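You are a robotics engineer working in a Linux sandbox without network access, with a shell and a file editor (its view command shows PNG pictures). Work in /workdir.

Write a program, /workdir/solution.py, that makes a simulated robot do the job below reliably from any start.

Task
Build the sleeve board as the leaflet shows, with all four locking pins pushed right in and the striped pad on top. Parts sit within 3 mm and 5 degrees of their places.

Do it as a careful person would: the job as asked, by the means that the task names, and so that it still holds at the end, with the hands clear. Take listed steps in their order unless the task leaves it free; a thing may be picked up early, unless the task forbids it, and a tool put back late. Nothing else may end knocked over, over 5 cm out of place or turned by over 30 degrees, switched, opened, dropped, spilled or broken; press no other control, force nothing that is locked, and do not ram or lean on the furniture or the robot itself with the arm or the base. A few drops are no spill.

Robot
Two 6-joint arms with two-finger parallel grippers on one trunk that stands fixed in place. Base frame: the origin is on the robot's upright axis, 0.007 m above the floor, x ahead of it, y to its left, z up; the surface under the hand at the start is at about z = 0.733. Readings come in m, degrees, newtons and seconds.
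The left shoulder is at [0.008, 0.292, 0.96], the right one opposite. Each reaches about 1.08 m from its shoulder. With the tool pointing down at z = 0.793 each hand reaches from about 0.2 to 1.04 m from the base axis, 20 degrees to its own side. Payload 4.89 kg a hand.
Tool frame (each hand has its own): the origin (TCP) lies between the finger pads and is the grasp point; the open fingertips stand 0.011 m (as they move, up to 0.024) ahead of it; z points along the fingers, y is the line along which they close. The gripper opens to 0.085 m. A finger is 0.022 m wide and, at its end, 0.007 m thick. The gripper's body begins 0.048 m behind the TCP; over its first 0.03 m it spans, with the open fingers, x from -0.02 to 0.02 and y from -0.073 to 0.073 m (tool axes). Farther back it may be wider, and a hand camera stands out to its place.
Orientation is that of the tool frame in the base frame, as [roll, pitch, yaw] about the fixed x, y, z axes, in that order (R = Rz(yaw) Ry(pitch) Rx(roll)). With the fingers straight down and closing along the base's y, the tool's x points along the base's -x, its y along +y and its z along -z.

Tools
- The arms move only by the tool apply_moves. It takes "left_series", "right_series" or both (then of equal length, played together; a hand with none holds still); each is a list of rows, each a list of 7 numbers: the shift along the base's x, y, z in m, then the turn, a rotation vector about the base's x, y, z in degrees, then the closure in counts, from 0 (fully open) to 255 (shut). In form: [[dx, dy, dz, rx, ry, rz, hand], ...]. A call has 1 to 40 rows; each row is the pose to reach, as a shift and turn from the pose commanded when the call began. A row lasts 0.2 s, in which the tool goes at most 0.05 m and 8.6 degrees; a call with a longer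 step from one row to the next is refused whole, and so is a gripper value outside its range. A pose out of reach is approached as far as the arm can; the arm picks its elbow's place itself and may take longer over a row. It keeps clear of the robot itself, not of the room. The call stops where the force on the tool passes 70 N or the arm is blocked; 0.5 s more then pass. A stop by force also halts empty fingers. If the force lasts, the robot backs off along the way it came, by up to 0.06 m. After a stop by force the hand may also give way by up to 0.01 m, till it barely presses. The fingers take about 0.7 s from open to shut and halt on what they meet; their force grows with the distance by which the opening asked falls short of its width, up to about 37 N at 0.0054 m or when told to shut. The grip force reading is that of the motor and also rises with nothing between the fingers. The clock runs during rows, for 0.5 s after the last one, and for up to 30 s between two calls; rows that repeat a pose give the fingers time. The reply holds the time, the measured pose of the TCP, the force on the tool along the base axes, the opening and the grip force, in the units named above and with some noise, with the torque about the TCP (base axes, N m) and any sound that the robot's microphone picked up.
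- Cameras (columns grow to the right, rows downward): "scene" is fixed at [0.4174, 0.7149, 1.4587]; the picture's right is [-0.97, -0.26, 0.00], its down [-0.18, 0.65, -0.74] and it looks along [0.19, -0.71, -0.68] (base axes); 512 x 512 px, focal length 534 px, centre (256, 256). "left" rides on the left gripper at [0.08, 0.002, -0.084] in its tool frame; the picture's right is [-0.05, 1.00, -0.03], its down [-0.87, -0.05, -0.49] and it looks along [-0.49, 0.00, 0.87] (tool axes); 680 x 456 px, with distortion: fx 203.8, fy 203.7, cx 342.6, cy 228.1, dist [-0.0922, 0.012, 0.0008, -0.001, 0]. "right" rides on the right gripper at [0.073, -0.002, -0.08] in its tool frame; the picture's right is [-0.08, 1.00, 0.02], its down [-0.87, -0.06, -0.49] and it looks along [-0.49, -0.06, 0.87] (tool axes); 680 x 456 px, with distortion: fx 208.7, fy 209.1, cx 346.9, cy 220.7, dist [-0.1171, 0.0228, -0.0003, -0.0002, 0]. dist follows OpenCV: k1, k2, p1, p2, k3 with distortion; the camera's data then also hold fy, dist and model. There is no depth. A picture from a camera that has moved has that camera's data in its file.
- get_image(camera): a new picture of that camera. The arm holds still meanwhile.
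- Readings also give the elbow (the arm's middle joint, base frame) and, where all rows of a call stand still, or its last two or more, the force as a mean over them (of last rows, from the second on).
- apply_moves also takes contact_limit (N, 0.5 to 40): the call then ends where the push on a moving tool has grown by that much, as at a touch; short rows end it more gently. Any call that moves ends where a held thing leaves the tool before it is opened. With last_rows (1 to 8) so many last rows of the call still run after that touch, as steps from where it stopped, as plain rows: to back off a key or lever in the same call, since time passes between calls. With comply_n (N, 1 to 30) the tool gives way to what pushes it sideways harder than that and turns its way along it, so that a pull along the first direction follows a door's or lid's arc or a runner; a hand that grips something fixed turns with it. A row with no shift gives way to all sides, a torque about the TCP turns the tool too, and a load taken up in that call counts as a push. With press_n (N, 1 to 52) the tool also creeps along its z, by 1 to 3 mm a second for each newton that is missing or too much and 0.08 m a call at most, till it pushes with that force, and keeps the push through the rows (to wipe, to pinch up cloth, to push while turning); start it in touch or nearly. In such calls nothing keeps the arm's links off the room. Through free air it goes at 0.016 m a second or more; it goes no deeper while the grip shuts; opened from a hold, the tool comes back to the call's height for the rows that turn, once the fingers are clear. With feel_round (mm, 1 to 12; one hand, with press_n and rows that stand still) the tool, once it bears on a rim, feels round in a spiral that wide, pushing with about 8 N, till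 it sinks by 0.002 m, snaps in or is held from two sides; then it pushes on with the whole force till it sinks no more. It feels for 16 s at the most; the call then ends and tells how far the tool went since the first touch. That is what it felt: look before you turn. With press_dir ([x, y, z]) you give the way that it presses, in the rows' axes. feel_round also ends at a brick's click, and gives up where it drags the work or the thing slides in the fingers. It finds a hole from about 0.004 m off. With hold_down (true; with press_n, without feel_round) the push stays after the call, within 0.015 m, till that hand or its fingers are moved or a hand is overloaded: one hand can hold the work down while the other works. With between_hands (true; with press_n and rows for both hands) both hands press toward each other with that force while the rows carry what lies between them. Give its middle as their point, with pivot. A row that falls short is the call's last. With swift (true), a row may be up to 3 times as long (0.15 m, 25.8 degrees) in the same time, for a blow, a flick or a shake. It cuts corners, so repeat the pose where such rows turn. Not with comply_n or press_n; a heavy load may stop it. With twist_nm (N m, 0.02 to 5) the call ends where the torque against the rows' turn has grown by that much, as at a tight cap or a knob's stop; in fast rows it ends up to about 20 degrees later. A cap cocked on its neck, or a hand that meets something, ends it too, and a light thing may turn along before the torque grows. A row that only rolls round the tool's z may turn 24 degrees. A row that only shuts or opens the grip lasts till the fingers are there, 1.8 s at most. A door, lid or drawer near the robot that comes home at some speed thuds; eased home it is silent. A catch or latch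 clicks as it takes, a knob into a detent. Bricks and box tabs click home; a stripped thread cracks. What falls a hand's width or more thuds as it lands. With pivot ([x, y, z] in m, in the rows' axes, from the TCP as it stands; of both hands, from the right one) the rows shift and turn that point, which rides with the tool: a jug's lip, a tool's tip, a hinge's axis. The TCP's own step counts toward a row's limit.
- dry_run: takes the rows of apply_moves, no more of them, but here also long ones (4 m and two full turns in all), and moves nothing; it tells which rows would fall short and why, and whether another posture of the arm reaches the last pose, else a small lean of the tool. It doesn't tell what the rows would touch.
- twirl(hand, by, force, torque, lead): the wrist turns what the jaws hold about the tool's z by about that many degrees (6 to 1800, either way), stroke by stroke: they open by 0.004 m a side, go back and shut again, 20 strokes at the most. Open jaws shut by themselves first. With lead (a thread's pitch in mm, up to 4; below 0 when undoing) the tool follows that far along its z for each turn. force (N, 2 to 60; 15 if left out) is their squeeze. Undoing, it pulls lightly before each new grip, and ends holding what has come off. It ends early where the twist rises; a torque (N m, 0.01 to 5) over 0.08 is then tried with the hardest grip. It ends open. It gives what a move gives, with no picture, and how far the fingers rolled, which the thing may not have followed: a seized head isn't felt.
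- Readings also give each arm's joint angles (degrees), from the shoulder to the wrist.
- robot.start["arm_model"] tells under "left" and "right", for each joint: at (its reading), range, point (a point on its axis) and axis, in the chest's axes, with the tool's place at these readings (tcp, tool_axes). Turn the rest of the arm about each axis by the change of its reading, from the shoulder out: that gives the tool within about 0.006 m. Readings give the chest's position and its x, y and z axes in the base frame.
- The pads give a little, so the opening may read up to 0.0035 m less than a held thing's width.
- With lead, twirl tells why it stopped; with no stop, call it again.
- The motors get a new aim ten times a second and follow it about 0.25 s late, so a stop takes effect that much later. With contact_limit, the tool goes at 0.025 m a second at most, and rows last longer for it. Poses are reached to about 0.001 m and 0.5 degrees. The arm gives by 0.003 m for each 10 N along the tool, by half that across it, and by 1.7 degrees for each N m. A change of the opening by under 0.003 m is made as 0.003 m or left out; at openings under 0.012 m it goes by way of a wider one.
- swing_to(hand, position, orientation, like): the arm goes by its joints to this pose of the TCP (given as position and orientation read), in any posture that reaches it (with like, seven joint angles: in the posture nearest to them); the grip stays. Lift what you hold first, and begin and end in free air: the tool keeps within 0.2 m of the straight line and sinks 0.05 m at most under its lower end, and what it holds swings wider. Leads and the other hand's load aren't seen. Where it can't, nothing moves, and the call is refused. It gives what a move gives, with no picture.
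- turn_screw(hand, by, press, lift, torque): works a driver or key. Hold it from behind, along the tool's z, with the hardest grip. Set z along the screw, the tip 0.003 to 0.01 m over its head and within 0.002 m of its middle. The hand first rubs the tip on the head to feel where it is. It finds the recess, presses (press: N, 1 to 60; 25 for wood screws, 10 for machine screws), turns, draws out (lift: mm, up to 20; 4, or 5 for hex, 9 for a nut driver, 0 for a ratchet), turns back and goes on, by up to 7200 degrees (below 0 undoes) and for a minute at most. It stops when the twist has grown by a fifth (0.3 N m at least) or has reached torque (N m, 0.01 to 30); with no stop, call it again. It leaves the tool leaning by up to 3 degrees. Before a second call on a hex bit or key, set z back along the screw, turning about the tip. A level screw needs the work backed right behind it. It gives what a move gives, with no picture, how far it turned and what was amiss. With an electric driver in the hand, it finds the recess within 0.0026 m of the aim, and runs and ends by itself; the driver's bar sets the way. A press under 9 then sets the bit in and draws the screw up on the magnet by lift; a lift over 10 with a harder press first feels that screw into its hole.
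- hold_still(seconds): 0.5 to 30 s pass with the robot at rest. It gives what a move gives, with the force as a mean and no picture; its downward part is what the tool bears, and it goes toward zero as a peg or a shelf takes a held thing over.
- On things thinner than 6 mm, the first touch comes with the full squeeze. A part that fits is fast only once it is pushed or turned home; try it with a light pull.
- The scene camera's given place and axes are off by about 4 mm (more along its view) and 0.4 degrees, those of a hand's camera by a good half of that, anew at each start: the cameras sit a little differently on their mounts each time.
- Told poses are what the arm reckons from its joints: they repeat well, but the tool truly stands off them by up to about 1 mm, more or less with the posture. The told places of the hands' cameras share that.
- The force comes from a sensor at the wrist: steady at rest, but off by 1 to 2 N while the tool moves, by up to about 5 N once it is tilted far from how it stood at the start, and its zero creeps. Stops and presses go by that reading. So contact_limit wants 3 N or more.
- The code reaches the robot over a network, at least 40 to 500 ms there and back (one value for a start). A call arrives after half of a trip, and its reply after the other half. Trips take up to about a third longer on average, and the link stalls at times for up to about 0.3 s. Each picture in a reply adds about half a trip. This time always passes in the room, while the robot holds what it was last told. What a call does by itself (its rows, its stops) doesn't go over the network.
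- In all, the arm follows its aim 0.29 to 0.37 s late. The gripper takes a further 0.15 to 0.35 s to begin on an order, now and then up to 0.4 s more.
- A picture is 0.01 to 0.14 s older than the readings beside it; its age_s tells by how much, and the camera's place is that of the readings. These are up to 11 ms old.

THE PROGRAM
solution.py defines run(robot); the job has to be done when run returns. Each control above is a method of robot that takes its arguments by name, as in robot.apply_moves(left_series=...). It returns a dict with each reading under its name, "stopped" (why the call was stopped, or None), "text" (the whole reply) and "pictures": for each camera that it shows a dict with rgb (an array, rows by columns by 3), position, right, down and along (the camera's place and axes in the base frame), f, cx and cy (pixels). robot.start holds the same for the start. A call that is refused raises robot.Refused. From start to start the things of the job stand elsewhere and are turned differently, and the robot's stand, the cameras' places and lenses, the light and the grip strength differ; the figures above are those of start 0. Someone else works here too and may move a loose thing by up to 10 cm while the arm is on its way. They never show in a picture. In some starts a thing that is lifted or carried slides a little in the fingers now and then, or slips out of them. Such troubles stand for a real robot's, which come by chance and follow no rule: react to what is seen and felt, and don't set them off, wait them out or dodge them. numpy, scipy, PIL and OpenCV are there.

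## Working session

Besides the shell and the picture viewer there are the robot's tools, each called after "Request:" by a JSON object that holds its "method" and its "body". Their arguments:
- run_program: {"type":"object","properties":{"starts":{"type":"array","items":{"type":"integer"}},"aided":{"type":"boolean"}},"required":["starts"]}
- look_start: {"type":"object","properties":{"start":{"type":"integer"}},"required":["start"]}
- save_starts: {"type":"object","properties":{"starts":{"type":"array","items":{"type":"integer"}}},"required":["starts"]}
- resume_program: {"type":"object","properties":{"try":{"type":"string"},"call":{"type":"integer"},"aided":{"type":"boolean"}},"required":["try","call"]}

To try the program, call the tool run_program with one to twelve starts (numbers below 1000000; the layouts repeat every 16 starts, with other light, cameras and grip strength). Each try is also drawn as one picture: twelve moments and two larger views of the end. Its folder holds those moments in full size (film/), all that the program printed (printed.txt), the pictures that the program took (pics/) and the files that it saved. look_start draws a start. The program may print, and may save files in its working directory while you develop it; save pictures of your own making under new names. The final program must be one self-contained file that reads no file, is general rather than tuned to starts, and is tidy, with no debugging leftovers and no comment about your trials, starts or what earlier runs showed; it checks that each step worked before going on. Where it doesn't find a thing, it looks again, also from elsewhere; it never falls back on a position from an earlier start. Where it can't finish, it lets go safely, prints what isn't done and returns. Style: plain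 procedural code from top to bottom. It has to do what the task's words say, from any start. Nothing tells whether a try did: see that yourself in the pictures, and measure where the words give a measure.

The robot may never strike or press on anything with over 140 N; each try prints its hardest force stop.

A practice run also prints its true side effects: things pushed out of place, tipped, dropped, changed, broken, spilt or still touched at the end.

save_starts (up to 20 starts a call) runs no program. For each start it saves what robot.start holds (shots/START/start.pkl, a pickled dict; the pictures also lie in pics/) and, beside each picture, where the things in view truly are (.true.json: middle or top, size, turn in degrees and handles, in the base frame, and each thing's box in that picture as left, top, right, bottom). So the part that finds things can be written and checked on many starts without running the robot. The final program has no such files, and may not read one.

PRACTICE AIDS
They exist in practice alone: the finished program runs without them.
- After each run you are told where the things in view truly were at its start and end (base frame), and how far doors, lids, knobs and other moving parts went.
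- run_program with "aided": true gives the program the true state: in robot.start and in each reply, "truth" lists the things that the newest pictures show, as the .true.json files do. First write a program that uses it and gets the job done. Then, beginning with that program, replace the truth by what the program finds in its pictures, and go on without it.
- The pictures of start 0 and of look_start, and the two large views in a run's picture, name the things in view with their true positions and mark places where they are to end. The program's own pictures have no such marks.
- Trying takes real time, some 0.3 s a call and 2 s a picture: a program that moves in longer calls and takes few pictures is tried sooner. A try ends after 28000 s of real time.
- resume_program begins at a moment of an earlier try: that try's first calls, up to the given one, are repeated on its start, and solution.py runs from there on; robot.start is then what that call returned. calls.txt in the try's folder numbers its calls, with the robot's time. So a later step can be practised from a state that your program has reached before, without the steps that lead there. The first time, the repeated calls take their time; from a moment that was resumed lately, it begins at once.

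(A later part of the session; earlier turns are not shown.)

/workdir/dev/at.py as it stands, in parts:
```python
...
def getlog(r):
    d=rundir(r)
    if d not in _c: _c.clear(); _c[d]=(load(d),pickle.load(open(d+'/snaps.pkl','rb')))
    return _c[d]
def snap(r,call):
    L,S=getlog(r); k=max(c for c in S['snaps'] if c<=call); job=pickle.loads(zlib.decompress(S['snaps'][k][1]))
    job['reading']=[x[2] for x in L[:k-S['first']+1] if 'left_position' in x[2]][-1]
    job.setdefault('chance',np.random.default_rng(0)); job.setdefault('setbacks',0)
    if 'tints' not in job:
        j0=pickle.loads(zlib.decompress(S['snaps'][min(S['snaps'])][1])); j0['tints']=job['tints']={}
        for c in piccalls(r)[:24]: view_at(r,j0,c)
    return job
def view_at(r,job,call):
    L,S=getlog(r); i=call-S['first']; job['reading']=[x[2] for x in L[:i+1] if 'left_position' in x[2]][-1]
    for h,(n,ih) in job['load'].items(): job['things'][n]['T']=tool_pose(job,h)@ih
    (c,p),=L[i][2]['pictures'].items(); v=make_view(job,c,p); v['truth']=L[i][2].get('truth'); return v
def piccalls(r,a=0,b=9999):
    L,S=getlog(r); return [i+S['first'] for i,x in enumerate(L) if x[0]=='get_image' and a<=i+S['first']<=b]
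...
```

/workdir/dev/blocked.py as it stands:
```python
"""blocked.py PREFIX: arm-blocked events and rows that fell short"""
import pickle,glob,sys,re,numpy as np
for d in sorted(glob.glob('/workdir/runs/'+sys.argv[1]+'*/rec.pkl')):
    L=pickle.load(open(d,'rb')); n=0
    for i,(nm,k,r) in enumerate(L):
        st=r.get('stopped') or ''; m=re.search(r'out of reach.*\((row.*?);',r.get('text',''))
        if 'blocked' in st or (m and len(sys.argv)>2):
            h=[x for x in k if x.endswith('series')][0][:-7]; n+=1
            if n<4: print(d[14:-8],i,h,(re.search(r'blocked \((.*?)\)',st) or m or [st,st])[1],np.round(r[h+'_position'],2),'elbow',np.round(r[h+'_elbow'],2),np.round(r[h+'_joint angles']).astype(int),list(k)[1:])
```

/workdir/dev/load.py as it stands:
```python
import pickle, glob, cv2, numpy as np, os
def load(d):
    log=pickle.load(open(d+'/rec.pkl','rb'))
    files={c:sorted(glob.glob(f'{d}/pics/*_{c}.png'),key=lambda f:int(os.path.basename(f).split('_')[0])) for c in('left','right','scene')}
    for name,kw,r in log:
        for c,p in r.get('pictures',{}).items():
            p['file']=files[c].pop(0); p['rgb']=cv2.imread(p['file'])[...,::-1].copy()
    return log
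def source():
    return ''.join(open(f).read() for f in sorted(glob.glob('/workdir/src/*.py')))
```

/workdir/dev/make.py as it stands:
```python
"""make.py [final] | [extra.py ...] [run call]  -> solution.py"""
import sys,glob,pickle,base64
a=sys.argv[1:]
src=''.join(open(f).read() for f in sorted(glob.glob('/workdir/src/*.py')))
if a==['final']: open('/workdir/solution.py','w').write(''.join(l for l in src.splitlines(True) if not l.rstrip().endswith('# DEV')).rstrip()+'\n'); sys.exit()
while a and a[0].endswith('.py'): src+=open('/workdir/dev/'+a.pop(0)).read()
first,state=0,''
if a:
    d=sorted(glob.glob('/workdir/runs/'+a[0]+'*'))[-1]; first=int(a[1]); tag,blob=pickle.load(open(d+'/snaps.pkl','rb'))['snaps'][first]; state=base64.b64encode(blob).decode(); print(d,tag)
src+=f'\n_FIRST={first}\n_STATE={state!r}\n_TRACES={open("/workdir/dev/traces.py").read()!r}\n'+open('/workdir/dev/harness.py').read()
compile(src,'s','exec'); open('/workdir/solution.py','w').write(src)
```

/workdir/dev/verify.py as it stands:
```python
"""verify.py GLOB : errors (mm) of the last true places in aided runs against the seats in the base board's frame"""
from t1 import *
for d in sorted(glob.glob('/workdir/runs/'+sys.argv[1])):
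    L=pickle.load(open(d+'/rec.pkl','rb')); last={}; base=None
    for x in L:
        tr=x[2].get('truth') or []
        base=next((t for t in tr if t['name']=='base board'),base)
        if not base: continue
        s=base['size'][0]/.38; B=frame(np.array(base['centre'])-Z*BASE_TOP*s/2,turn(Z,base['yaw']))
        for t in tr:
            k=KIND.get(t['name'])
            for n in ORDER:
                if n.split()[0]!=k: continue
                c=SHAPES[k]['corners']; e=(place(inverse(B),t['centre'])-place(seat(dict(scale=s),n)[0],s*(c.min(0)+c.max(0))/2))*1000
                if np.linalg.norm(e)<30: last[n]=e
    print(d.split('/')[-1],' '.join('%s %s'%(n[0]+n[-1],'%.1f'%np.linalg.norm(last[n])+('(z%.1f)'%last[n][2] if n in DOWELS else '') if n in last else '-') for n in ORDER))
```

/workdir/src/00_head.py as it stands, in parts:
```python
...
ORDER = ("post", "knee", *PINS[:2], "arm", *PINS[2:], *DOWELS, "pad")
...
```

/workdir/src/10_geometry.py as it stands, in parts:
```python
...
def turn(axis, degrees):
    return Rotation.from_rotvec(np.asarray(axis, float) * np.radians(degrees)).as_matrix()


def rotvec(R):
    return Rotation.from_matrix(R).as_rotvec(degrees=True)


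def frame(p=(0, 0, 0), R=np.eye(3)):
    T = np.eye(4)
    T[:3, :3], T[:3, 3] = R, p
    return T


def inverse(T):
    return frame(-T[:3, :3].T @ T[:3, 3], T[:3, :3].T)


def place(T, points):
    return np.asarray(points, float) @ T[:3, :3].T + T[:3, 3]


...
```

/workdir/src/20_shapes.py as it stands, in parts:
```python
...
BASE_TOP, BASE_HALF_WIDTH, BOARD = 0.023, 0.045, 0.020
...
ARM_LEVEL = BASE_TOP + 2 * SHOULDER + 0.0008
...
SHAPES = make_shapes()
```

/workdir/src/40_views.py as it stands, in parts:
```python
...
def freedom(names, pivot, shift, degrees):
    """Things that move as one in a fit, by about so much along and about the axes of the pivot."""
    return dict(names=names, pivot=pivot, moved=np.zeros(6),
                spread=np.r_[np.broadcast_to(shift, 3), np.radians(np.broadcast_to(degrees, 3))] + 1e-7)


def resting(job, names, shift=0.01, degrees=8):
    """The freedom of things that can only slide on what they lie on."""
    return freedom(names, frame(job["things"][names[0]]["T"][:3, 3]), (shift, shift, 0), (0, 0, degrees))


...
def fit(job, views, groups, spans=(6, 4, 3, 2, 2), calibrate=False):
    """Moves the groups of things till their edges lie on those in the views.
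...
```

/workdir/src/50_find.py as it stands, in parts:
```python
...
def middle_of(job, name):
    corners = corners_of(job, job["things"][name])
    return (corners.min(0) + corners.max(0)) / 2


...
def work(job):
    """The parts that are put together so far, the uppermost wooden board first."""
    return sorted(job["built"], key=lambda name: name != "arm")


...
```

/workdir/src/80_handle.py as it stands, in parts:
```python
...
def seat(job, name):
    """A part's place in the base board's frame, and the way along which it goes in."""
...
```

```bash
cd /workdir/dev; export OPENBLAS_NUM_THREADS=1; python3 verify.py '045*'; python3 blocked.py 045; grep -h "held dowel\|out dowel" ../runs/045*/trace.txt; sed -n '/mount pin 4/,/mount dowel 1/p' ../runs/045_start4004/trace.txt | cut -c1-150;  sed -n '/mount pad/,$p' ../runs/045_start4004/trace.txt | cut -c1-150
```

```text
045_start178 pt 0.6 ke 1.1 p1 1.7 p2 0.6 am 1.5 p3 0.8 p4 1.2 d1 0.8(z0.3) d2 1.0(z0.3) pd 2.2
045_start180 pt 0.1 ke 0.2 p1 1.1 p2 0.5 am 1.4 p3 0.5 p4 0.8 d1 0.5(z-0.3) d2 1.5(z-0.3) pd 2.0
045_start4002 pt 1.1 ke 0.9 p1 1.4 p2 0.6 am 1.2 p3 1.3 p4 0.6 d1 0.6(z0.3) d2 2.9(z0.3) pd 2.0
045_start4004 pt 1.1 ke 1.0 p1 1.2 p2 1.2 am 1.0 p3 1.8 p4 1.9 d1 1.3(z-0.3) d2 1.8(z-0.3) pd 1.0
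204    held dowel 1 2 [76.3 70.2] [-0.1 -0.2 -0.7] [ 2.2 -0.9  0. ]
213    out dowel 1 [50.7 -0.9 65.6  8.5 64.4  8.2]
231    held dowel 2 2 [80.2 72.1] [0.2 0.1 0.8] [ 1.2 -0.7  0. ]
240    out dowel 2 [52.2 -0.1 64.7  4.  66.   4. ]
217    held dowel 1 2 [92.  69.5] [-0.7 -0.1 -0.8] [ 0.1 -1.4 -0. ]
226    out dowel 1 [77.5  2.9 74.3  3.3 75.7  3.3]
244    held dowel 2 2 [93.6 84.5] [-0.7  0.  -0.5] [-0.  -1.2 -0. ]
253    out dowel 2 [52.1  2.4 75.1  4.1 75.1  4.2]
209    held dowel 1 2 [95.9 45.9] [ 0.7 -0.1  0.1] [-0.1  1.2  0. ]
218    out dowel 1 [54.3  1.2 73.8  4.5 73.8  4.4]
236    held dowel 2 2 [97.1 88.8] [-0.1  0.3  0.3] [-1.8 -1.   0. ]
245    out dowel 2 [53.  -0.  64.4  8.6 65.6  8.3]
236    held dowel 1 2 [80.4 62.5] [-0.5 -0.3 -0.3] [ 1.7 -2.7  0. ]
245    out dowel 1 [39.7  0.9 63.7  3.8 65.   3.3]
263    held dowel 2 2 [83.  75.6] [-0.   0.6  0.8] [ 0.4 -0.1 -0. ]
272    out dowel 2 [39.1  0.7 67.9  4.2 69.2  4.2]
183 >> mount pin 4
183   plan right [ 1.  -0.   0.3]
183    ERR pin 4 [-1.2 -2.4 -1.2] -128 90
185    refit pin 4 1 [np.float64(0.88)] [ 0.   1.8 -1.5] [ 0.7 -0.   0. ]
188    width 0.01596 0.0152 [0.3 1.4 2.9]
193    held pin 4 2 [62.8 65.9 60.  59.2 67. ] [-4.2  0.  -6.1] [0.1 1.1 0.6]
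193    refit arm 2 [np.float64(0.93)] [-0.3  0.1  0. ] [-0.  -0.   0.1]
193    ERR pin 4 [-7.2 -1.   2.1] -89 89 base [ 0.6  0.8 -1.7] -88 0
193 SETBACK pin 4 has slid too far in the fingers
198 >> mount pin 4
204    refit arm 3 [np.float64(0.87)] [1.7 0.4 0. ] [-0.  0. -0.]
204    refit rest 3 [np.float64(0.88)] [ 0.2  1.5 -0. ] [ 0.  -0.  -0.4]
204    refit pad 3 [np.float64(0.76), np.float64(0.73)] [-0.3 -1.2 -0. ] [ 0.  -0.  -0.1]
204    found pin 4 3 [ 895.5 -176.2  744.7] [-57.    0.   -5.4]
204   plan right [1.  0.  0.3]
206    refit pin 4 1 [np.float64(0.75), np.float64(0.63)] [-0.1  0.2  0.9] [ 1.2 -0.   0.1]
209    width 0.01596 0.0156 [ 0.1 -0.3  1.2]
214    held pin 4 2 [77.8 71.5 63.6 68.6 71.1] [ 0.7  0.  -0.4] [ 0.3 -0.6  0. ]
214    refit arm 2 [np.float64(0.91)] [-1.1 -0.4 -0. ] [ 0.  0. -0.]
214    ERR base [ 0.7  0.2 -1.7] -88 0
218    bear left [-2.4 -2.3 50.4] 0.7066 45
218    at [  0.3 -65.1   1.3] F [-0.9  0.   0.6] ['press_n', 'press_dir', 'hold_down'] 
219    at [0.4 1.7 0.8] F [-0.4 -3.   0.5] ['contact_limit'] the force on the tool changed by as much
223    mount pin 4 -> None
223 >> secure pin 4
225    refit arm 2 [np.float64(0.91)] [-0.3  0.3  0. ] [ 0.   0.  -0.2]
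225    out pin 4 [ 98.1   0.2 102.    0.2 102.    0.3]
225    ERR pin 4 [-0.4 -0.2 -1.6] -88 90
225    secure pin 4 -> None
225 >> mount dowel 1
280 >> mount pad
282    refit pad 1 [np.float64(0.92)] [ 0.2 -2.  -0. ] [-0.   0.   0.1]
285    width 0.05565 0.0564 [ 0.9 -0.6  0.8]
288 SETBACK no hand could lift pad where it lay
288 >> mount pad
295    refit arm 3 [np.float64(0.9)] [ 1.4 -0.3  0. ] [ 0.   0.  -0.2]
295    found pad 3 [929.  -49.9 745.9] [ 0.   0.  57.3]
295   plan left [ 0.5  0.  -0.9]
298    refit pad 1 [np.float64(0.93)] [-0.2 -0.4 -0. ] [-0.  -0.  -0.1]
301    width 0.0522 0.0524 [ 1.5 -0.2  0.8]
306    held pad 2 [84.8 83.1 76.9] [-0.1  0.  -0.1] [-1.8 -0.2  0.1]
306    refit arm 2 [np.float64(0.9)] [-0.3  0.7  0. ] [-0.  -0.   0.1]
306    ERR base [ 1.3 -0.4 -1.7] -88 0
307    at [ 0.2 -0.1 16.9] F [-0.3  1.2 -0.4] ['contact_limit'] 
310    at [ 0.  -0.8  1. ] F [0.3 1.5 5.1] [] 
312    mount pad -> None
312 >> secure pad
314    refit arm 2 [np.float64(0.81), np.float64(0.76)] [-0.3 -0.8 -0. ] [-0.  -0.   0.1]
314    out pad [75.4  0.4 65.3  0.6 63.9  0.2]
314    ERR pad [ 1.1  0.1 -1.7] -88 0
318    bear left [-1.4  0.5 51.4] 1.241 0
324    bear left [ 1.1 -2.8 50.2] -0.4595 0
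328    secure pad -> None
```

View /workdir/runs/045_start4004/film.png

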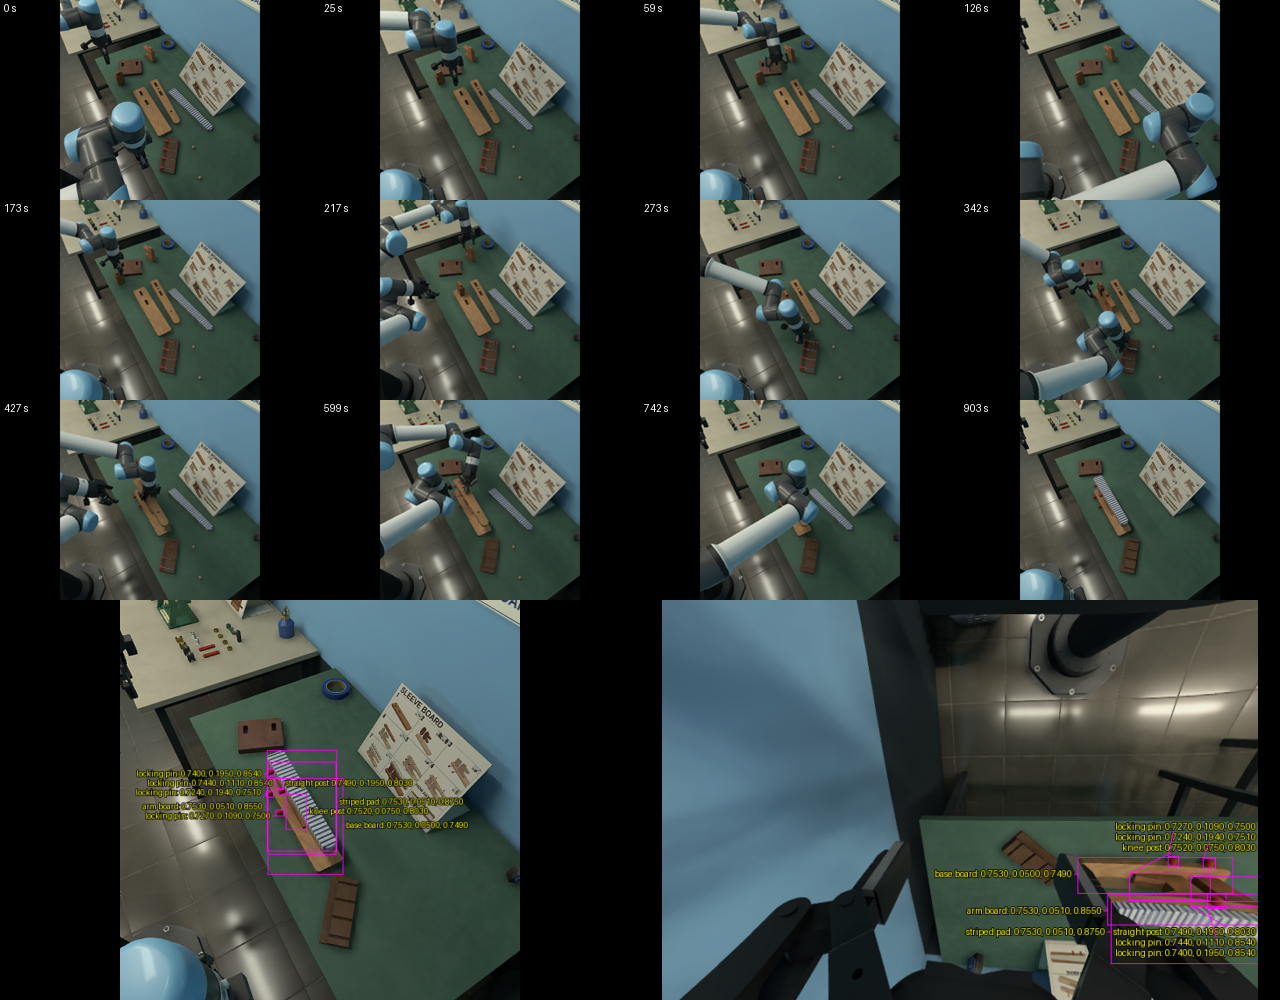

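```bash
cd /workdir/dev; export OPENBLAS_NUM_THREADS=1; cat > skew.py <<'E'
"""skew.py GLOB: arm board against base board, fitted separately, at three stages (mm: dx, dy at x=-.1, 0, .1; roll deg)"""
from at import *
for d in sorted(glob.glob('/workdir/runs/'+sys.argv[1])):
    r=d.split('/')[-1]; L,S=getlog(r); tags={v[0]:k for k,v in sorted(S['snaps'].items())}; out=[]
    for a,b in ((('secure','arm'),('secure','pin 3')),(('secure','pin 4'),('secure','dowel 1')),(('secure','dowel 1'),('mount','pad'))):
        if a not in tags or b not in tags: continue
        job=snap(r,tags[a]); job['load']={}; vs=[view_at(r,job,c) for c in piccalls(r,tags[a]+1,tags[b])][:2 if a[1]=='arm' else 8]
        vs=[v for v in vs if np.linalg.norm(v['told'][:3,3]-middle_of(job,'arm'))<.33]
        fit(job,vs,[resting(job,work(job))]); fit(job,vs,[resting(job,['base'],.003,1),freedom(['arm'],job['things']['arm']['T'],.003,1.5)],(4,3,2,2))
        D=inverse(job['things']['base']['T'])@job['things']['arm']['T']; s=job['scale']
        e=(place(D,[(-.1*s,0,.02),(0,0,.03),(.1*s,0,.02)])-[(-.1*s,0,.02),(0,0,.03),(.1*s,0,.02)]-Z*ARM_LEVEL*s)*1000
        out.append('x%4.1f y%5.1f%5.1f%5.1f z%5.1f r%4.1f |'%(e[1,0],*e[:,1],e[2,2],rotvec(D[:3,:3])[0]))
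    print(r.ljust(14),*out,flush=True)
E
(python3 skew.py '04[45]*' > /tmp/s1.txt & python3 skew.py '04[02]*' > /tmp/s2.txt; wait); cat /tmp/s1.txt /tmp/s2.txt; python3 verify.py '04[0245]*' | sed 's/pt.* am/am/; s/p3.*d1/d1/'; python3 - <<'E'
import pickle
L=pickle.load(open('/workdir/runs/045_start4002/rec.pkl','rb'))
print([t for t in L[250][2].get('truth') or L[245][2].get('truth') if t['name'] in('base board','dowel','arm board')])
E
```

```text
044_start4002  x-0.7 y -1.0 -0.7 -0.3 z  0.8 r 0.4 | x-0.5 y  0.1  0.3  0.5 z  0.5 r-0.1 | x 0.0 y -0.1 -0.2 -0.2 z  0.3 r 0.1 |
044_start4004  x-0.1 y  0.2  0.1 -0.1 z  0.6 r 0.0 | x-0.7 y  0.5  0.4  0.2 z  0.5 r-0.0 | x 0.1 y  0.1  0.2  0.3 z  0.4 r 0.0 |
045_start178   x-0.9 y  0.4  0.4  0.6 z  0.9 r 0.3 | x-0.6 y  0.3 -0.2 -0.7 z  0.4 r 0.1 | x-0.4 y  0.0 -0.2 -0.3 z  0.6 r 0.0 |
045_start180   x-0.3 y  0.2  0.1  0.3 z  0.8 r 0.7 | x-0.7 y  0.2  0.2  0.3 z  0.3 r 0.0 | x-0.2 y -0.3 -0.0  0.2 z  0.4 r-0.0 |
045_start4002  x-0.1 y -4.4 -2.3 -0.2 z  0.9 r 0.4 | x-0.8 y  0.4  0.4  0.4 z  0.5 r-0.1 | x 0.1 y -0.2 -0.4 -0.6 z  0.3 r 0.1 |
045_start4004  x 0.7 y -3.9 -1.9  0.2 z  1.2 r 0.4 | x-0.6 y  0.6  0.8  1.0 z  0.5 r-0.0 | x-0.2 y -0.0  0.6  1.2 z  0.4 r 0.1 |
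040_start3000  x-2.1 y  1.4  0.4 -0.6 z  1.1 r 0.0 | x-0.0 y  0.5  0.3  0.1 z  0.5 r-0.1 | x-0.7 y  0.4  0.7  0.9 z  0.8 r-0.0 |
040_start3001  x-0.1 y -0.5 -0.7 -0.9 z  0.8 r 0.2 | x-0.9 y -0.1  0.1  0.3 z  0.4 r-0.0 | x-0.1 y -0.4 -0.2 -0.1 z  0.2 r-0.0 |
040_start3004  x 0.1 y  0.5  0.8  1.1 z  0.5 r 0.1 | x-0.6 y  0.0  0.1  0.1 z  0.6 r-0.1 | x-0.2 y -0.0  0.0  0.0 z  0.4 r 0.1 |
040_start3005  x-0.5 y -4.5 -2.3  0.2 z  0.8 r 0.6 | x 0.0 y -0.0  0.2  0.5 z  0.5 r 0.1 | x 0.3 y  0.1  0.1  0.1 z  0.4 r 0.1 |
040_start3022  x 0.2 y  0.4  0.4  0.3 z  0.3 r 0.1 | x-0.6 y  0.3  0.4  0.4 z  0.4 r 0.0 | x-0.0 y -0.1 -0.3 -0.4 z  0.5 r 0.2 |
042_start11    x 0.1 y  0.3  0.5  0.7 z  0.5 r 0.1 | x 0.3 y  0.0 -1.1 -2.1 z  0.5 r 0.1 | x 0.6 y -0.5 -1.2 -2.0 z  0.4 r 0.0 |
042_start163   x 0.6 y  1.0  0.8  0.8 z  0.6 r 0.2 | x-0.3 y  0.3  0.3  0.4 z  0.3 r 0.0 | x 1.0 y -0.1 -0.3 -0.5 z  0.2 r 0.1 |
042_start186   x-0.4 y -0.1 -0.3 -0.4 z  0.4 r 0.0 | x-0.0 y  0.2 -0.8 -1.7 z  0.4 r 0.1 | x 0.4 y  0.1 -0.8 -1.7 z  0.3 r-0.0 |
042_start3008  x-0.4 y  0.0 -0.3 -0.6 z  0.7 r 0.0 | x-0.6 y  0.4  0.3  0.2 z  0.4 r 0.0 | x-0.4 y -0.4 -0.8 -1.2 z  0.5 r-0.1 |
040_start3000 am 1.0 d1 1.2(z-0.1) d2 1.4(z-0.1) pd 1.4
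040_start3001 am 1.2 d1 1.3(z0.0) d2 1.7(z0.0) pd 1.5
040_start3004 am 1.1 d1 1.0(z-0.1) d2 0.6(z-0.1) pd 0.4
040_start3005 am 0.4 d1 1.5(z-0.2) d2 0.9(z-0.2) pd 1.0
040_start3022 am 1.2 d1 0.6(z-0.6) d2 1.8(z-0.6) pd 1.2
042_start11 am 0.7 d1 0.9(z0.7) d2 1.0(z0.7) pd 1.2
042_start163 am 0.3 d1 0.6(z-0.2) d2 0.9(z-0.2) pd 1.2
042_start186 am 1.0 d1 1.0(z-0.1) d2 1.6(z-0.1) pd 1.4
042_start3008 am 0.7 d1 0.7(z0.0) d2 0.8(z0.0) pd 1.1
044_start4002 am 1.5 d1 1.5(z0.3) d2 1.3(z0.3) pd 2.2
044_start4004 am 1.0 d1 1.1(z-0.3) d2 1.5(z-0.3) pd -
045_start178 am 1.5 d1 0.8(z0.3) d2 1.0(z0.3) pd 2.2
045_start180 am 1.4 d1 0.5(z-0.3) d2 1.5(z-0.3) pd 2.0
045_start4002 am 1.2 d1 0.6(z0.3) d2 2.9(z0.3) pd 2.0
045_start4004 am 1.0 d1 1.3(z-0.3) d2 1.8(z-0.3) pd 1.0
[{'name': 'base board', 'centre': [0.742, -0.001, 0.753], 'size': [0.391, 0.093, 0.024], 'yaw': -80.0, 'tilt': 0, 'foot_top_z': [0.742, 0.765]}, {'name': 'arm board', 'centre': [0.74, -0.002, 0.864], 'size': [0.391, 0.061, 0.021], 'yaw': -81.0, 'tilt': 1, 'foot_top_z': [0.849, 0.878]}, {'name': 'dowel', 'centre': [0.723, 0.102, 0.876], 'size': [0.012, 0.012, 0.027], 'yaw': -85.0, 'tilt': 2, 'foot_top_z': [0.862, 0.89]}, {'name': 'dowel', 'centre': [0.756, -0.104, 0.872], 'size': [0.012, 0.012, 0.027], 'yaw': 70.0, 'tilt': 3, 'foot_top_z': [0.858, 0.886]}]
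```

```bash
cd /workdir; python3 dev/make.py final; cp solution.py final_v2.py; awk 'length>120' solution.py; grep -c "" solution.py; grep -n "DEV\|say(\|_check\|truth\|open(" solution.py; python3 -c "import solution"; python3 -m pyflakes solution.py 2>&1 | head
```

```text
2208
2082:def way_to_open(job, name):
2096:    lying, way, s = job["things"][name]["T"], way_to_open(job, name), job["scale"]
2114:    top, way = np.r_[body.mean(0)[:2], body[:, 2].max()], way_to_open(job, name)
python3.13: No module named pyflakes
```

Request:
{"method": "run_program", "body": {"starts": [4005,4006,4007,4008]}}

```text
start 4005: the program ran to its end; ended at 693 s after 284 calls; force stops 0; side effects: none; picture: runs/046_start4005/film.png
truly, at the start (base frame, m): base board middle [0.407, 0.06, 0.749], turned -92.0 degrees; straight post middle [0.335, 0.337, 0.797], turned 104.0 degrees; knee post middle [0.584, 0.325, 0.753], turned 58.0 degrees; arm board middle [0.528, 0.076, 0.748], turned -89.0 degrees; locking pin middle [0.49, -0.24, 0.754], turned -43.0 degrees; locking pin middle [0.525, -0.272, 0.754], turned -43.0 degrees; locking pin middle [0.56, -0.304, 0.754], turned -43.0 degrees; locking pin middle [0.596, -0.337, 0.754], turned -43.0 degrees; dowel middle [0.326, -0.224, 0.75], turned -9.0 degrees; striped pad middle [0.616, 0.045, 0.748], turned -84.0 degrees; pin rest middle [0.543, -0.287, 0.748], turned -43.0 degrees; sleeve board leaflet middle [0.805, 0.114, 0.874], turned -88.0 degrees; tape measure middle [0.905, -0.414, 0.774], turned -72.0 degrees; post holder middle [0.48, 0.444, 0.75], turned -106.0 degrees
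truly, at the end (base frame, m): base board middle [0.406, 0.066, 0.749], turned -92.0 degrees; arm board middle [0.406, 0.066, 0.851], turned -93.0 degrees; locking pin middle [0.384, 0.124, 0.75], turned -92.0 degrees; locking pin middle [0.403, 0.205, 0.851], turned -93.0 degrees; locking pin middle [0.387, 0.205, 0.751], turned -93.0 degrees; locking pin middle [0.401, 0.124, 0.85], turned -92.0 degrees; striped pad middle [0.405, 0.067, 0.87], turned -93.0 degrees; post holder middle [0.48, 0.444, 0.75], turned -106.0 degrees; pin rest middle [0.543, -0.286, 0.748], turned -44.0 degrees
the sleeve board is built

start 4006: the program ran to its end; ended at 814 s after 316 calls; force stops 0; side effects: none; picture: runs/046_start4006/film.png
truly, at the start (base frame, m): base board middle [0.644, -0.037, 0.744], turned -96.0 degrees; straight post middle [0.893, 0.221, 0.791], turned 55.0 degrees; knee post middle [0.926, 0.373, 0.748], turned 109.0 degrees; arm board middle [0.8, 0.036, 0.742], turned -87.0 degrees; locking pin middle [0.725, -0.29, 0.749], turned -74.0 degrees; locking pin middle [0.738, -0.335, 0.749], turned -74.0 degrees; locking pin middle [0.751, -0.379, 0.749], turned -74.0 degrees; locking pin middle [0.764, -0.424, 0.749], turned -74.0 degrees; dowel middle [0.931, -0.315, 0.745], turned -55.0 degrees; dowel middle [0.597, -0.28, 0.745], turned 96.0 degrees; striped pad middle [0.903, -0.019, 0.742], turned -86.0 degrees; pin rest middle [0.746, -0.357, 0.742], turned -74.0 degrees; post holder middle [0.729, 0.353, 0.745], turned -39.0 degrees
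truly, at the end (base frame, m): base board middle [0.643, -0.058, 0.744], turned -94.0 degrees; straight post middle [0.654, 0.077, 0.794], turned -95.0 degrees; knee post middle [0.645, -0.035, 0.794], turned -95.0 degrees; arm board middle [0.643, -0.057, 0.843], turned -95.0 degrees; locking pin middle [0.624, 0.0, 0.745], turned -94.0 degrees; locking pin middle [0.63, 0.079, 0.746], turned -94.0 degrees; locking pin middle [0.64, -0.001, 0.843], turned -95.0 degrees; locking pin middle [0.645, 0.078, 0.842], turned -94.0 degrees; striped pad middle [0.643, -0.057, 0.862], turned -95.0 degrees
pin 4 has slid too far in the fingers
the sleeve board is built

start 4007: the program ran to its end; ended at 697 s after 271 calls; force stops 0; side effects: none; picture: runs/046_start4007/film.png
truly, at the start (base frame, m): base board middle [0.619, 0.041, 0.76], turned -81.0 degrees; straight post middle [0.796, 0.296, 0.814], turned 55.0 degrees; knee post middle [0.474, 0.362, 0.808], turned 101.0 degrees; arm board middle [0.842, 0.019, 0.758], turned 90.0 degrees; locking pin middle [0.729, -0.236, 0.766], turned -97.0 degrees; locking pin middle [0.723, -0.29, 0.766], turned -97.0 degrees; locking pin middle [0.716, -0.343, 0.766], turned -97.0 degrees; locking pin middle [0.71, -0.397, 0.766], turned -97.0 degrees; dowel middle [0.587, -0.225, 0.762], turned -50.0 degrees; dowel middle [0.51, -0.283, 0.762], turned 135.0 degrees; striped pad middle [0.748, 0.033, 0.758], turned 94.0 degrees; post holder middle [0.615, 0.417, 0.761], turned -81.0 degrees; pin rest middle [0.721, -0.317, 0.758], turned -97.0 degrees
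truly, at the end (base frame, m): base board middle [0.624, 0.043, 0.76], turned -81.0 degrees; straight post middle [0.601, 0.197, 0.818], turned -82.0 degrees; knee post middle [0.62, 0.068, 0.818], turned -82.0 degrees; arm board middle [0.623, 0.043, 0.875], turned -82.0 degrees; locking pin middle [0.587, 0.102, 0.762], turned -81.0 degrees; locking pin middle [0.591, 0.196, 0.875], turned -81.0 degrees; locking pin middle [0.606, 0.106, 0.874], turned -81.0 degrees; locking pin middle [0.573, 0.193, 0.762], turned -82.0 degrees; striped pad middle [0.623, 0.044, 0.896], turned -82.0 degrees; post holder middle [0.615, 0.417, 0.761], turned -81.0 degrees
the sleeve board is built

start 4008: the program ran to its end; ended at 911 s after 346 calls; force stops 0; side effects: none; picture: runs/046_start4008/film.png
truly, at the start (base frame, m): base board middle [0.558, 0.073, 0.752], turned 83.0 degrees; straight post middle [0.895, 0.312, 0.803], turned -12.0 degrees; knee post middle [0.46, 0.34, 0.797], turned -122.0 degrees; arm board middle [0.71, 0.066, 0.75], turned -80.0 degrees; locking pin middle [0.638, -0.266, 0.757], turned -74.0 degrees; locking pin middle [0.652, -0.314, 0.757], turned -74.0 degrees; locking pin middle [0.666, -0.363, 0.757], turned -74.0 degrees; locking pin middle [0.68, -0.412, 0.757], turned -74.0 degrees; dowel middle [0.878, -0.274, 0.753], turned 170.0 degrees; dowel middle [0.558, -0.207, 0.753], turned 121.0 degrees; striped pad middle [0.804, 0.056, 0.75], turned -87.0 degrees; pin rest middle [0.66, -0.339, 0.75], turned -74.0 degrees; post holder middle [0.647, 0.405, 0.753], turned 138.0 degrees
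truly, at the end (base frame, m): base board middle [0.554, 0.072, 0.752], turned 84.0 degrees; straight post middle [0.538, -0.075, 0.806], turned -96.0 degrees; knee post middle [0.551, 0.048, 0.806], turned 84.0 degrees; arm board middle [0.554, 0.072, 0.86], turned 84.0 degrees; locking pin middle [0.573, 0.009, 0.753], turned 83.0 degrees; locking pin middle [0.547, -0.075, 0.861], turned 84.0 degrees; locking pin middle [0.555, 0.01, 0.859], turned 84.0 degrees; locking pin middle [0.563, -0.077, 0.754], turned 84.0 degrees; striped pad middle [0.554, 0.072, 0.88], turned 84.0 degrees; post holder middle [0.647, 0.405, 0.753], turned 138.0 degrees
dowel 2 slipped out of the fingers
the sleeve board is built
```

```bash
cd /workdir/dev; export OPENBLAS_NUM_THREADS=1; ls ../runs/046_start4006 ../runs/046_start4006/film | tr '\n' ' '; cat > end.py <<'E'
"""end.py: lines 'start base(x y z yaw) then x y z (mm) of the other parts'; prints each part's error against its nearest seat (base yaw fitted within its rounding)"""
from t1 import *
for line in sys.stdin:
    v=np.array(line.replace(',',' ').split(),float); b,yaw,P=v[1:4]/1000,v[4],v[5:].reshape(-1,3)/1000; best=None
    for s,dy in itertools.product(np.arange(.9,1.1,.002),np.arange(-.5,.51,.1)):
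        B=frame(b-Z*BASE_TOP*s/2,turn(Z,yaw+dy)); C=[SHAPES[n.split()[0]]['corners'] for n in ORDER]
        D=cdist(P,[place(B@seat(dict(scale=s),n)[0],s*(c.min(0)+c.max(0))/2) for n,c in zip(ORDER,C)]); e=D.min(1)
        if best is None or e@e<best[0]: best=(e@e,s,e,D.argmin(1))
    print(int(v[0]),'s=%.3f'%best[1],*['%s %.1f;'%(ORDER[i],1000*e) for e,i in zip(*best[2:])])
E
python3 end.py <<'E'
4005 406 66 749 -92, 406 66 851, 384 124 750, 403 205 851, 387 205 751, 401 124 850, 405 67 870
4006 643 -58 744 -94, 654 77 794, 645 -35 794, 643 -57 843, 624 0 745, 630 79 746, 640 -1 843, 645 78 842, 643 -57 862
4007 624 43 760 -81, 601 197 818, 620 68 818, 623 43 875, 587 102 762, 591 196 875, 606 106 874, 573 193 762, 623 44 896
4008 554 72 752 84, 538 -75 806, 551 48 806, 554 72 860, 573 9 753, 547 -75 861, 555 10 859, 563 -77 754, 554 72 880
E
```

```text
../runs/046_start4006: calls.txt film film.png pics printed.txt solution.py  ../runs/046_start4006/film: 00_0s.png 01_24s.png 02_66s.png 03_127s.png 04_167s.png 05_212s.png 06_273s.png 07_339s.png 08_422s.png 09_539s.png 10_669s.png 11_814s.png 4005 s=0.956 arm 0.4; pin 2 0.5; pin 3 0.7; pin 1 0.7; pin 4 0.8; pad 1.4;
4006 s=0.934 post 0.5; knee 0.8; arm 1.0; pin 2 0.5; pin 1 0.7; pin 4 0.9; pin 3 1.3; pad 1.0;
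4007 s=1.076 post 0.9; knee 0.5; arm 1.2; pin 2 1.0; pin 3 0.9; pin 4 0.7; pin 1 0.7; pad 1.4;
4008 s=1.016 post 0.9; knee 0.9; arm 0.0; pin 2 0.7; pin 3 1.1; pin 4 1.2; pin 1 0.6; pad 0.3;
```

Request:
{"method": "run_program", "body": {"starts": [4009,4010,4011,4012]}}

```text
start 4009: the program ran to its end; ended at 728 s after 267 calls; force stops 0; side effects: none; picture: runs/047_start4009/film.png
truly, at the start (base frame, m): base board middle [0.634, -0.066, 0.743], turned -81.0 degrees; straight post middle [0.512, 0.123, 0.797], turned -115.0 degrees; knee post middle [0.667, 0.36, 0.802], turned -118.0 degrees; arm board middle [0.738, -0.024, 0.742], turned -86.0 degrees; locking pin middle [0.512, -0.348, 0.749], turned -64.0 degrees; locking pin middle [0.535, -0.396, 0.749], turned -64.0 degrees; locking pin middle [0.559, -0.444, 0.749], turned -64.0 degrees; locking pin middle [0.582, -0.492, 0.749], turned -64.0 degrees; dowel middle [0.677, -0.357, 0.745], turned -65.0 degrees; dowel middle [0.508, -0.185, 0.745], turned 168.0 degrees; striped pad middle [0.839, -0.032, 0.742], turned -97.0 degrees; post holder middle [0.583, 0.289, 0.744], turned 64.0 degrees; pin rest middle [0.548, -0.419, 0.742], turned -64.0 degrees
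truly, at the end (base frame, m): base board middle [0.637, -0.065, 0.743], turned -81.0 degrees; straight post middle [0.613, 0.089, 0.801], turned -81.0 degrees; knee post middle [0.633, -0.039, 0.801], turned -81.0 degrees; arm board middle [0.636, -0.064, 0.857], turned -82.0 degrees; locking pin middle [0.619, -0.002, 0.857], turned -82.0 degrees; locking pin middle [0.601, -0.006, 0.745], turned -81.0 degrees; locking pin middle [0.604, 0.087, 0.856], turned -81.0 degrees; locking pin middle [0.587, 0.084, 0.746], turned -81.0 degrees; striped pad middle [0.636, -0.064, 0.878], turned -82.0 degrees; pin rest middle [0.549, -0.42, 0.742], turned -64.0 degrees; post holder middle [0.583, 0.289, 0.744], turned 64.0 degrees
the sleeve board is built

start 4010: the program ran to its end; ended at 778 s after 288 calls; force stops 0; side effects: none; picture: runs/047_start4010/film.png
truly, at the start (base frame, m): base board middle [0.397, 0.045, 0.761], turned -87.0 degrees; straight post middle [0.329, 0.41, 0.812], turned 118.0 degrees; knee post middle [0.616, 0.295, 0.807], turned -123.0 degrees; arm board middle [0.526, 0.045, 0.759], turned -90.0 degrees; locking pin middle [0.354, -0.209, 0.766], turned -84.0 degrees; locking pin middle [0.359, -0.26, 0.766], turned -84.0 degrees; locking pin middle [0.364, -0.311, 0.766], turned -84.0 degrees; locking pin middle [0.369, -0.362, 0.766], turned -84.0 degrees; dowel middle [0.461, -0.216, 0.762], turned 171.0 degrees; dowel middle [0.501, -0.262, 0.762], turned -70.0 degrees; striped pad middle [0.634, 0.018, 0.759], turned -96.0 degrees; pin rest middle [0.363, -0.285, 0.759], turned -84.0 degrees; post holder middle [0.516, 0.419, 0.762], turned -104.0 degrees; sleeve board leaflet middle [0.784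, -0.093, 0.875], turned -92.0 degrees; tape measure middle [0.838, -0.487, 0.781], turned -56.0 degrees
truly, at the end (base frame, m): base board middle [0.4, 0.047, 0.761], turned -87.0 degrees; knee post middle [0.399, 0.072, 0.816], turned -87.0 degrees; arm board middle [0.4, 0.048, 0.87], turned -87.0 degrees; locking pin middle [0.367, 0.194, 0.763], turned -87.0 degrees; locking pin middle [0.389, 0.108, 0.87], turned -87.0 degrees; locking pin middle [0.384, 0.196, 0.869], turned -87.0 degrees; locking pin middle [0.372, 0.107, 0.762], turned -87.0 degrees; striped pad middle [0.4, 0.048, 0.89], turned -87.0 degrees; post holder middle [0.516, 0.419, 0.762], turned -104.0 degrees; pin rest middle [0.363, -0.285, 0.759], turned -84.0 degrees
the sleeve board is built

start 4011: the program ran to its end; ended at 672 s after 264 calls; force stops 0; side effects: none; picture: runs/047_start4011/film.png
truly, at the start (base frame, m): base board middle [0.541, -0.083, 0.755], turned -97.0 degrees; straight post middle [0.549, 0.28, 0.806], turned -48.0 degrees; knee post middle [0.77, 0.335, 0.809], turned -62.0 degrees; arm board middle [0.672, -0.12, 0.754], turned -114.0 degrees; locking pin middle [0.502, -0.334, 0.761], turned -98.0 degrees; locking pin middle [0.495, -0.384, 0.761], turned -98.0 degrees; locking pin middle [0.489, -0.434, 0.761], turned -98.0 degrees; locking pin middle [0.482, -0.483, 0.761], turned -98.0 degrees; dowel middle [0.644, -0.382, 0.757], turned 164.0 degrees; dowel middle [0.685, -0.367, 0.757], turned -47.0 degrees; striped pad middle [0.77, -0.137, 0.754], turned -110.0 degrees; pin rest middle [0.493, -0.409, 0.754], turned -98.0 degrees; post holder middle [0.822, 0.235, 0.756], turned -56.0 degrees; sleeve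 board leaflet middle [0.985, -0.147, 0.886], turned -98.0 degrees
truly, at the end (base frame, m): base board middle [0.547, -0.083, 0.755], turned -98.0 degrees; straight post middle [0.568, 0.061, 0.809], turned -98.0 degrees; knee post middle [0.55, -0.059, 0.809], turned -98.0 degrees; arm board middle [0.546, -0.083, 0.862], turned -98.0 degrees; locking pin middle [0.531, -0.02, 0.757], turned -98.0 degrees; locking pin middle [0.542, 0.064, 0.757], turned -98.0 degrees; locking pin middle [0.559, 0.062, 0.861], turned -98.0 degrees; locking pin middle [0.548, -0.023, 0.861], turned -98.0 degrees; striped pad middle [0.546, -0.084, 0.882], turned -99.0 degrees; pin rest middle [0.493, -0.409, 0.754], turned -98.0 degrees
the sleeve board is built

start 4012: the program ran to its end; ended at 636 s after 265 calls; force stops 0; side effects: none; picture: runs/047_start4012/film.png
truly, at the start (base frame, m): base board middle [0.591, -0.097, 0.757], turned -81.0 degrees; straight post middle [0.812, 0.181, 0.81], turned 64.0 degrees; knee post middle [0.514, 0.235, 0.804], turned 126.0 degrees; arm board middle [0.717, -0.101, 0.756], turned -93.0 degrees; locking pin middle [0.547, -0.414, 0.763], turned -117.0 degrees; locking pin middle [0.523, -0.46, 0.763], turned -117.0 degrees; locking pin middle [0.499, -0.507, 0.763], turned -118.0 degrees; locking pin middle [0.475, -0.554, 0.763], turned -117.0 degrees; dowel middle [0.825, -0.425, 0.759], turned -88.0 degrees; dowel middle [0.493, -0.315, 0.759], turned -25.0 degrees; striped pad middle [0.794, -0.114, 0.755], turned -94.0 degrees; pin rest middle [0.512, -0.484, 0.755], turned -117.0 degrees; post holder middle [0.63, 0.279, 0.758], turned -50.0 degrees
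truly, at the end (base frame, m): base board middle [0.591, -0.097, 0.757], turned -81.0 degrees; straight post middle [0.568, 0.054, 0.814], turned -82.0 degrees; knee post middle [0.587, -0.072, 0.814], turned -82.0 degrees; arm board middle [0.591, -0.096, 0.869], turned -82.0 degrees; locking pin middle [0.574, -0.036, 0.869], turned -81.0 degrees; locking pin middle [0.559, 0.052, 0.869], turned -82.0 degrees; locking pin middle [0.556, -0.038, 0.759], turned -81.0 degrees; locking pin middle [0.542, 0.05, 0.759], turned -81.0 degrees; striped pad middle [0.59, -0.097, 0.89], turned -81.0 degrees; pin rest middle [0.512, -0.485, 0.755], turned -117.0 degrees; post holder middle [0.63, 0.279, 0.758], turned -50.0 degrees
the sleeve board is built
```

```bash
cd /workdir/dev; export OPENBLAS_NUM_THREADS=1; cmp ../solution.py ../final_v2.py && echo same; python3 end.py <<'E'
4009 637 -65 743 -81, 613 89 801, 633 -39 801, 636 -64 857, 619 -2 857, 601 -6 745, 604 87 856, 587 84 746, 636 -64 878
4010 400 47 761 -87, 399 72 816, 400 48 870, 367 194 763, 389 108 870, 384 196 869, 372 107 762, 400 48 890
4011 547 -83 755 -98, 568 61 809, 550 -59 809, 546 -83 862, 531 -20 757, 542 64 757, 559 62 861, 548 -23 861, 546 -84 882
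4012 591 -97 757 -81, 568 54 814, 587 -72 814, 591 -96 869, 574 -36 869, 559 52 869, 556 -38 759, 542 50 759, 590 -97 890
E
```

```text
same
4009 s=1.070 post 0.8; knee 0.7; arm 1.4; pin 4 0.9; pin 2 0.6; pin 3 0.8; pin 1 1.4; pad 1.4;
4010 s=1.024 knee 0.5; arm 1.0; pin 1 0.6; pin 4 0.7; pin 3 1.4; pin 2 0.7; pad 1.1;
4011 s=1.002 post 0.6; knee 0.4; arm 1.1; pin 2 0.6; pin 1 0.9; pin 3 0.7; pin 4 0.8; pad 1.5;
4012 s=1.052 post 0.4; knee 0.4; arm 1.0; pin 4 0.3; pin 3 0.5; pin 2 0.8; pin 1 0.5; pad 1.0;
```

Request:
{"method": "run_program", "body": {"starts": [4013,4014,4015,4016]}}

```text
start 4013: the program ran to its end; ended at 698 s after 269 calls; force stops 0; side effects: none; picture: runs/048_start4013/film.png
truly, at the start (base frame, m): base board middle [0.59, 0.043, 0.757], turned -97.0 degrees; straight post middle [0.482, 0.109, 0.811], turned -111.0 degrees; knee post middle [0.756, 0.396, 0.805], turned 77.0 degrees; arm board middle [0.827, 0.035, 0.755], turned 86.0 degrees; locking pin middle [0.642, -0.292, 0.763], turned -92.0 degrees; locking pin middle [0.641, -0.345, 0.763], turned -91.0 degrees; locking pin middle [0.639, -0.399, 0.763], turned -91.0 degrees; locking pin middle [0.638, -0.453, 0.763], turned -91.0 degrees; dowel middle [0.548, -0.41, 0.758], turned -51.0 degrees; dowel middle [0.799, -0.299, 0.758], turned 139.0 degrees; striped pad middle [0.729, 0.015, 0.755], turned -87.0 degrees; pin rest middle [0.641, -0.372, 0.755], turned -91.0 degrees; post holder middle [0.591, 0.378, 0.758], turned -103.0 degrees
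truly, at the end (base frame, m): base board middle [0.591, 0.043, 0.757], turned -97.0 degrees; straight post middle [0.611, 0.198, 0.815], turned -98.0 degrees; knee post middle [0.594, 0.068, 0.815], turned -98.0 degrees; arm board middle [0.591, 0.043, 0.871], turned -98.0 degrees; locking pin middle [0.592, 0.108, 0.871], turned -97.0 degrees; locking pin middle [0.602, 0.199, 0.871], turned -97.0 degrees; locking pin middle [0.573, 0.11, 0.758], turned -97.0 degrees; locking pin middle [0.584, 0.201, 0.759], turned -97.0 degrees; striped pad middle [0.591, 0.043, 0.893], turned -98.0 degrees; post holder middle [0.591, 0.378, 0.758], turned -103.0 degrees; pin rest middle [0.641, -0.373, 0.755], turned -92.0 degrees
the sleeve board is built

start 4014: the program ran to its end; ended at 739 s after 279 calls; force stops 0; side effects: none; picture: runs/048_start4014/film.png
truly, at the start (base frame, m): base board middle [0.671, -0.025, 0.758], turned -85.0 degrees; straight post middle [0.868, 0.291, 0.808], turned -173.0 degrees; knee post middle [0.547, 0.29, 0.762], turned 79.0 degrees; arm board middle [0.776, -0.016, 0.756], turned -86.0 degrees; locking pin middle [0.698, -0.292, 0.763], turned -83.0 degrees; locking pin middle [0.704, -0.342, 0.763], turned -83.0 degrees; locking pin middle [0.71, -0.392, 0.763], turned -83.0 degrees; locking pin middle [0.716, -0.442, 0.763], turned -83.0 degrees; dowel middle [0.875, -0.276, 0.759], turned -159.0 degrees; dowel middle [0.795, -0.459, 0.759], turned -90.0 degrees; striped pad middle [0.89, -0.043, 0.756], turned -86.0 degrees; post holder middle [0.72, 0.342, 0.759], turned -85.0 degrees; pin rest middle [0.708, -0.367, 0.756], turned -83.0 degrees
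truly, at the end (base frame, m): base board middle [0.672, -0.023, 0.758], turned -86.0 degrees; straight post middle [0.661, 0.121, 0.812], turned 94.0 degrees; knee post middle [0.67, 0.0, 0.812], turned -86.0 degrees; arm board middle [0.672, -0.024, 0.864], turned -86.0 degrees; locking pin middle [0.642, 0.035, 0.759], turned -85.0 degrees; locking pin middle [0.66, 0.036, 0.865], turned -85.0 degrees; locking pin middle [0.652, 0.12, 0.864], turned -86.0 degrees; locking pin middle [0.636, 0.12, 0.76], turned -86.0 degrees; striped pad middle [0.671, -0.023, 0.884], turned -86.0 degrees
the sleeve board is built

start 4015: the program ran to its end; ended at 720 s after 281 calls; force stops 0; side effects: none; picture: runs/048_start4015/film.png
truly, at the start (base frame, m): base board middle [0.637, -0.029, 0.749], turned -105.0 degrees; straight post middle [0.87, 0.257, 0.8], turned -106.0 degrees; knee post middle [0.817, 0.397, 0.794], turned -12.0 degrees; arm board middle [0.835, -0.076, 0.747], turned -95.0 degrees; locking pin middle [0.687, -0.364, 0.754], turned -91.0 degrees; locking pin middle [0.685, -0.415, 0.754], turned -91.0 degrees; locking pin middle [0.684, -0.465, 0.754], turned -91.0 degrees; locking pin middle [0.683, -0.516, 0.754], turned -91.0 degrees; dowel middle [0.614, -0.265, 0.75], turned 93.0 degrees; dowel middle [0.827, -0.351, 0.75], turned 150.0 degrees; striped pad middle [0.733, -0.082, 0.747], turned -102.0 degrees; pin rest middle [0.686, -0.44, 0.747], turned -91.0 degrees; post holder middle [0.717, 0.288, 0.75], turned -98.0 degrees
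truly, at the end (base frame, m): base board middle [0.638, -0.029, 0.749], turned -105.0 degrees; straight post middle [0.676, 0.113, 0.803], turned 75.0 degrees; knee post middle [0.644, -0.005, 0.803], turned -105.0 degrees; arm board middle [0.638, -0.029, 0.857], turned -105.0 degrees; locking pin middle [0.646, 0.032, 0.857], turned -105.0 degrees; locking pin middle [0.667, 0.115, 0.857], turned -105.0 degrees; locking pin middle [0.629, 0.036, 0.75], turned -105.0 degrees; locking pin middle [0.651, 0.12, 0.751], turned -105.0 degrees; striped pad middle [0.637, -0.028, 0.877], turned -105.0 degrees
the sleeve board is built

start 4016: the program ran to its end; ended at 683 s after 265 calls; force stops 0; side effects: none; picture: runs/048_start4016/film.png
truly, at the start (base frame, m): base board middle [0.633, -0.068, 0.745], turned -87.0 degrees; straight post middle [0.519, 0.053, 0.799], turned 129.0 degrees; knee post middle [0.567, 0.287, 0.793], turned -90.0 degrees; arm board middle [0.751, -0.066, 0.743], turned -93.0 degrees; locking pin middle [0.745, -0.351, 0.751], turned -99.0 degrees; locking pin middle [0.736, -0.404, 0.751], turned -99.0 degrees; locking pin middle [0.728, -0.456, 0.751], turned -99.0 degrees; locking pin middle [0.72, -0.509, 0.751], turned -99.0 degrees; dowel middle [0.54, -0.095, 0.747], turned 176.0 degrees; dowel middle [0.497, -0.272, 0.747], turned 139.0 degrees; striped pad middle [0.863, -0.101, 0.743], turned -87.0 degrees; pin rest middle [0.733, -0.43, 0.743], turned -99.0 degrees; post holder middle [0.764, 0.281, 0.746], turned -97.0 degrees
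truly, at the end (base frame, m): base board middle [0.633, -0.067, 0.745], turned -87.0 degrees; straight post middle [0.625, 0.087, 0.803], turned 93.0 degrees; knee post middle [0.632, -0.041, 0.803], turned -87.0 degrees; arm board middle [0.632, -0.067, 0.859], turned -87.0 degrees; locking pin middle [0.598, 0.086, 0.747], turned -87.0 degrees; locking pin middle [0.615, 0.087, 0.859], turned -87.0 degrees; locking pin middle [0.622, -0.004, 0.858], turned -86.0 degrees; locking pin middle [0.603, -0.004, 0.747], turned -87.0 degrees; striped pad middle [0.632, -0.068, 0.88], turned -87.0 degrees
the sleeve board is built
```

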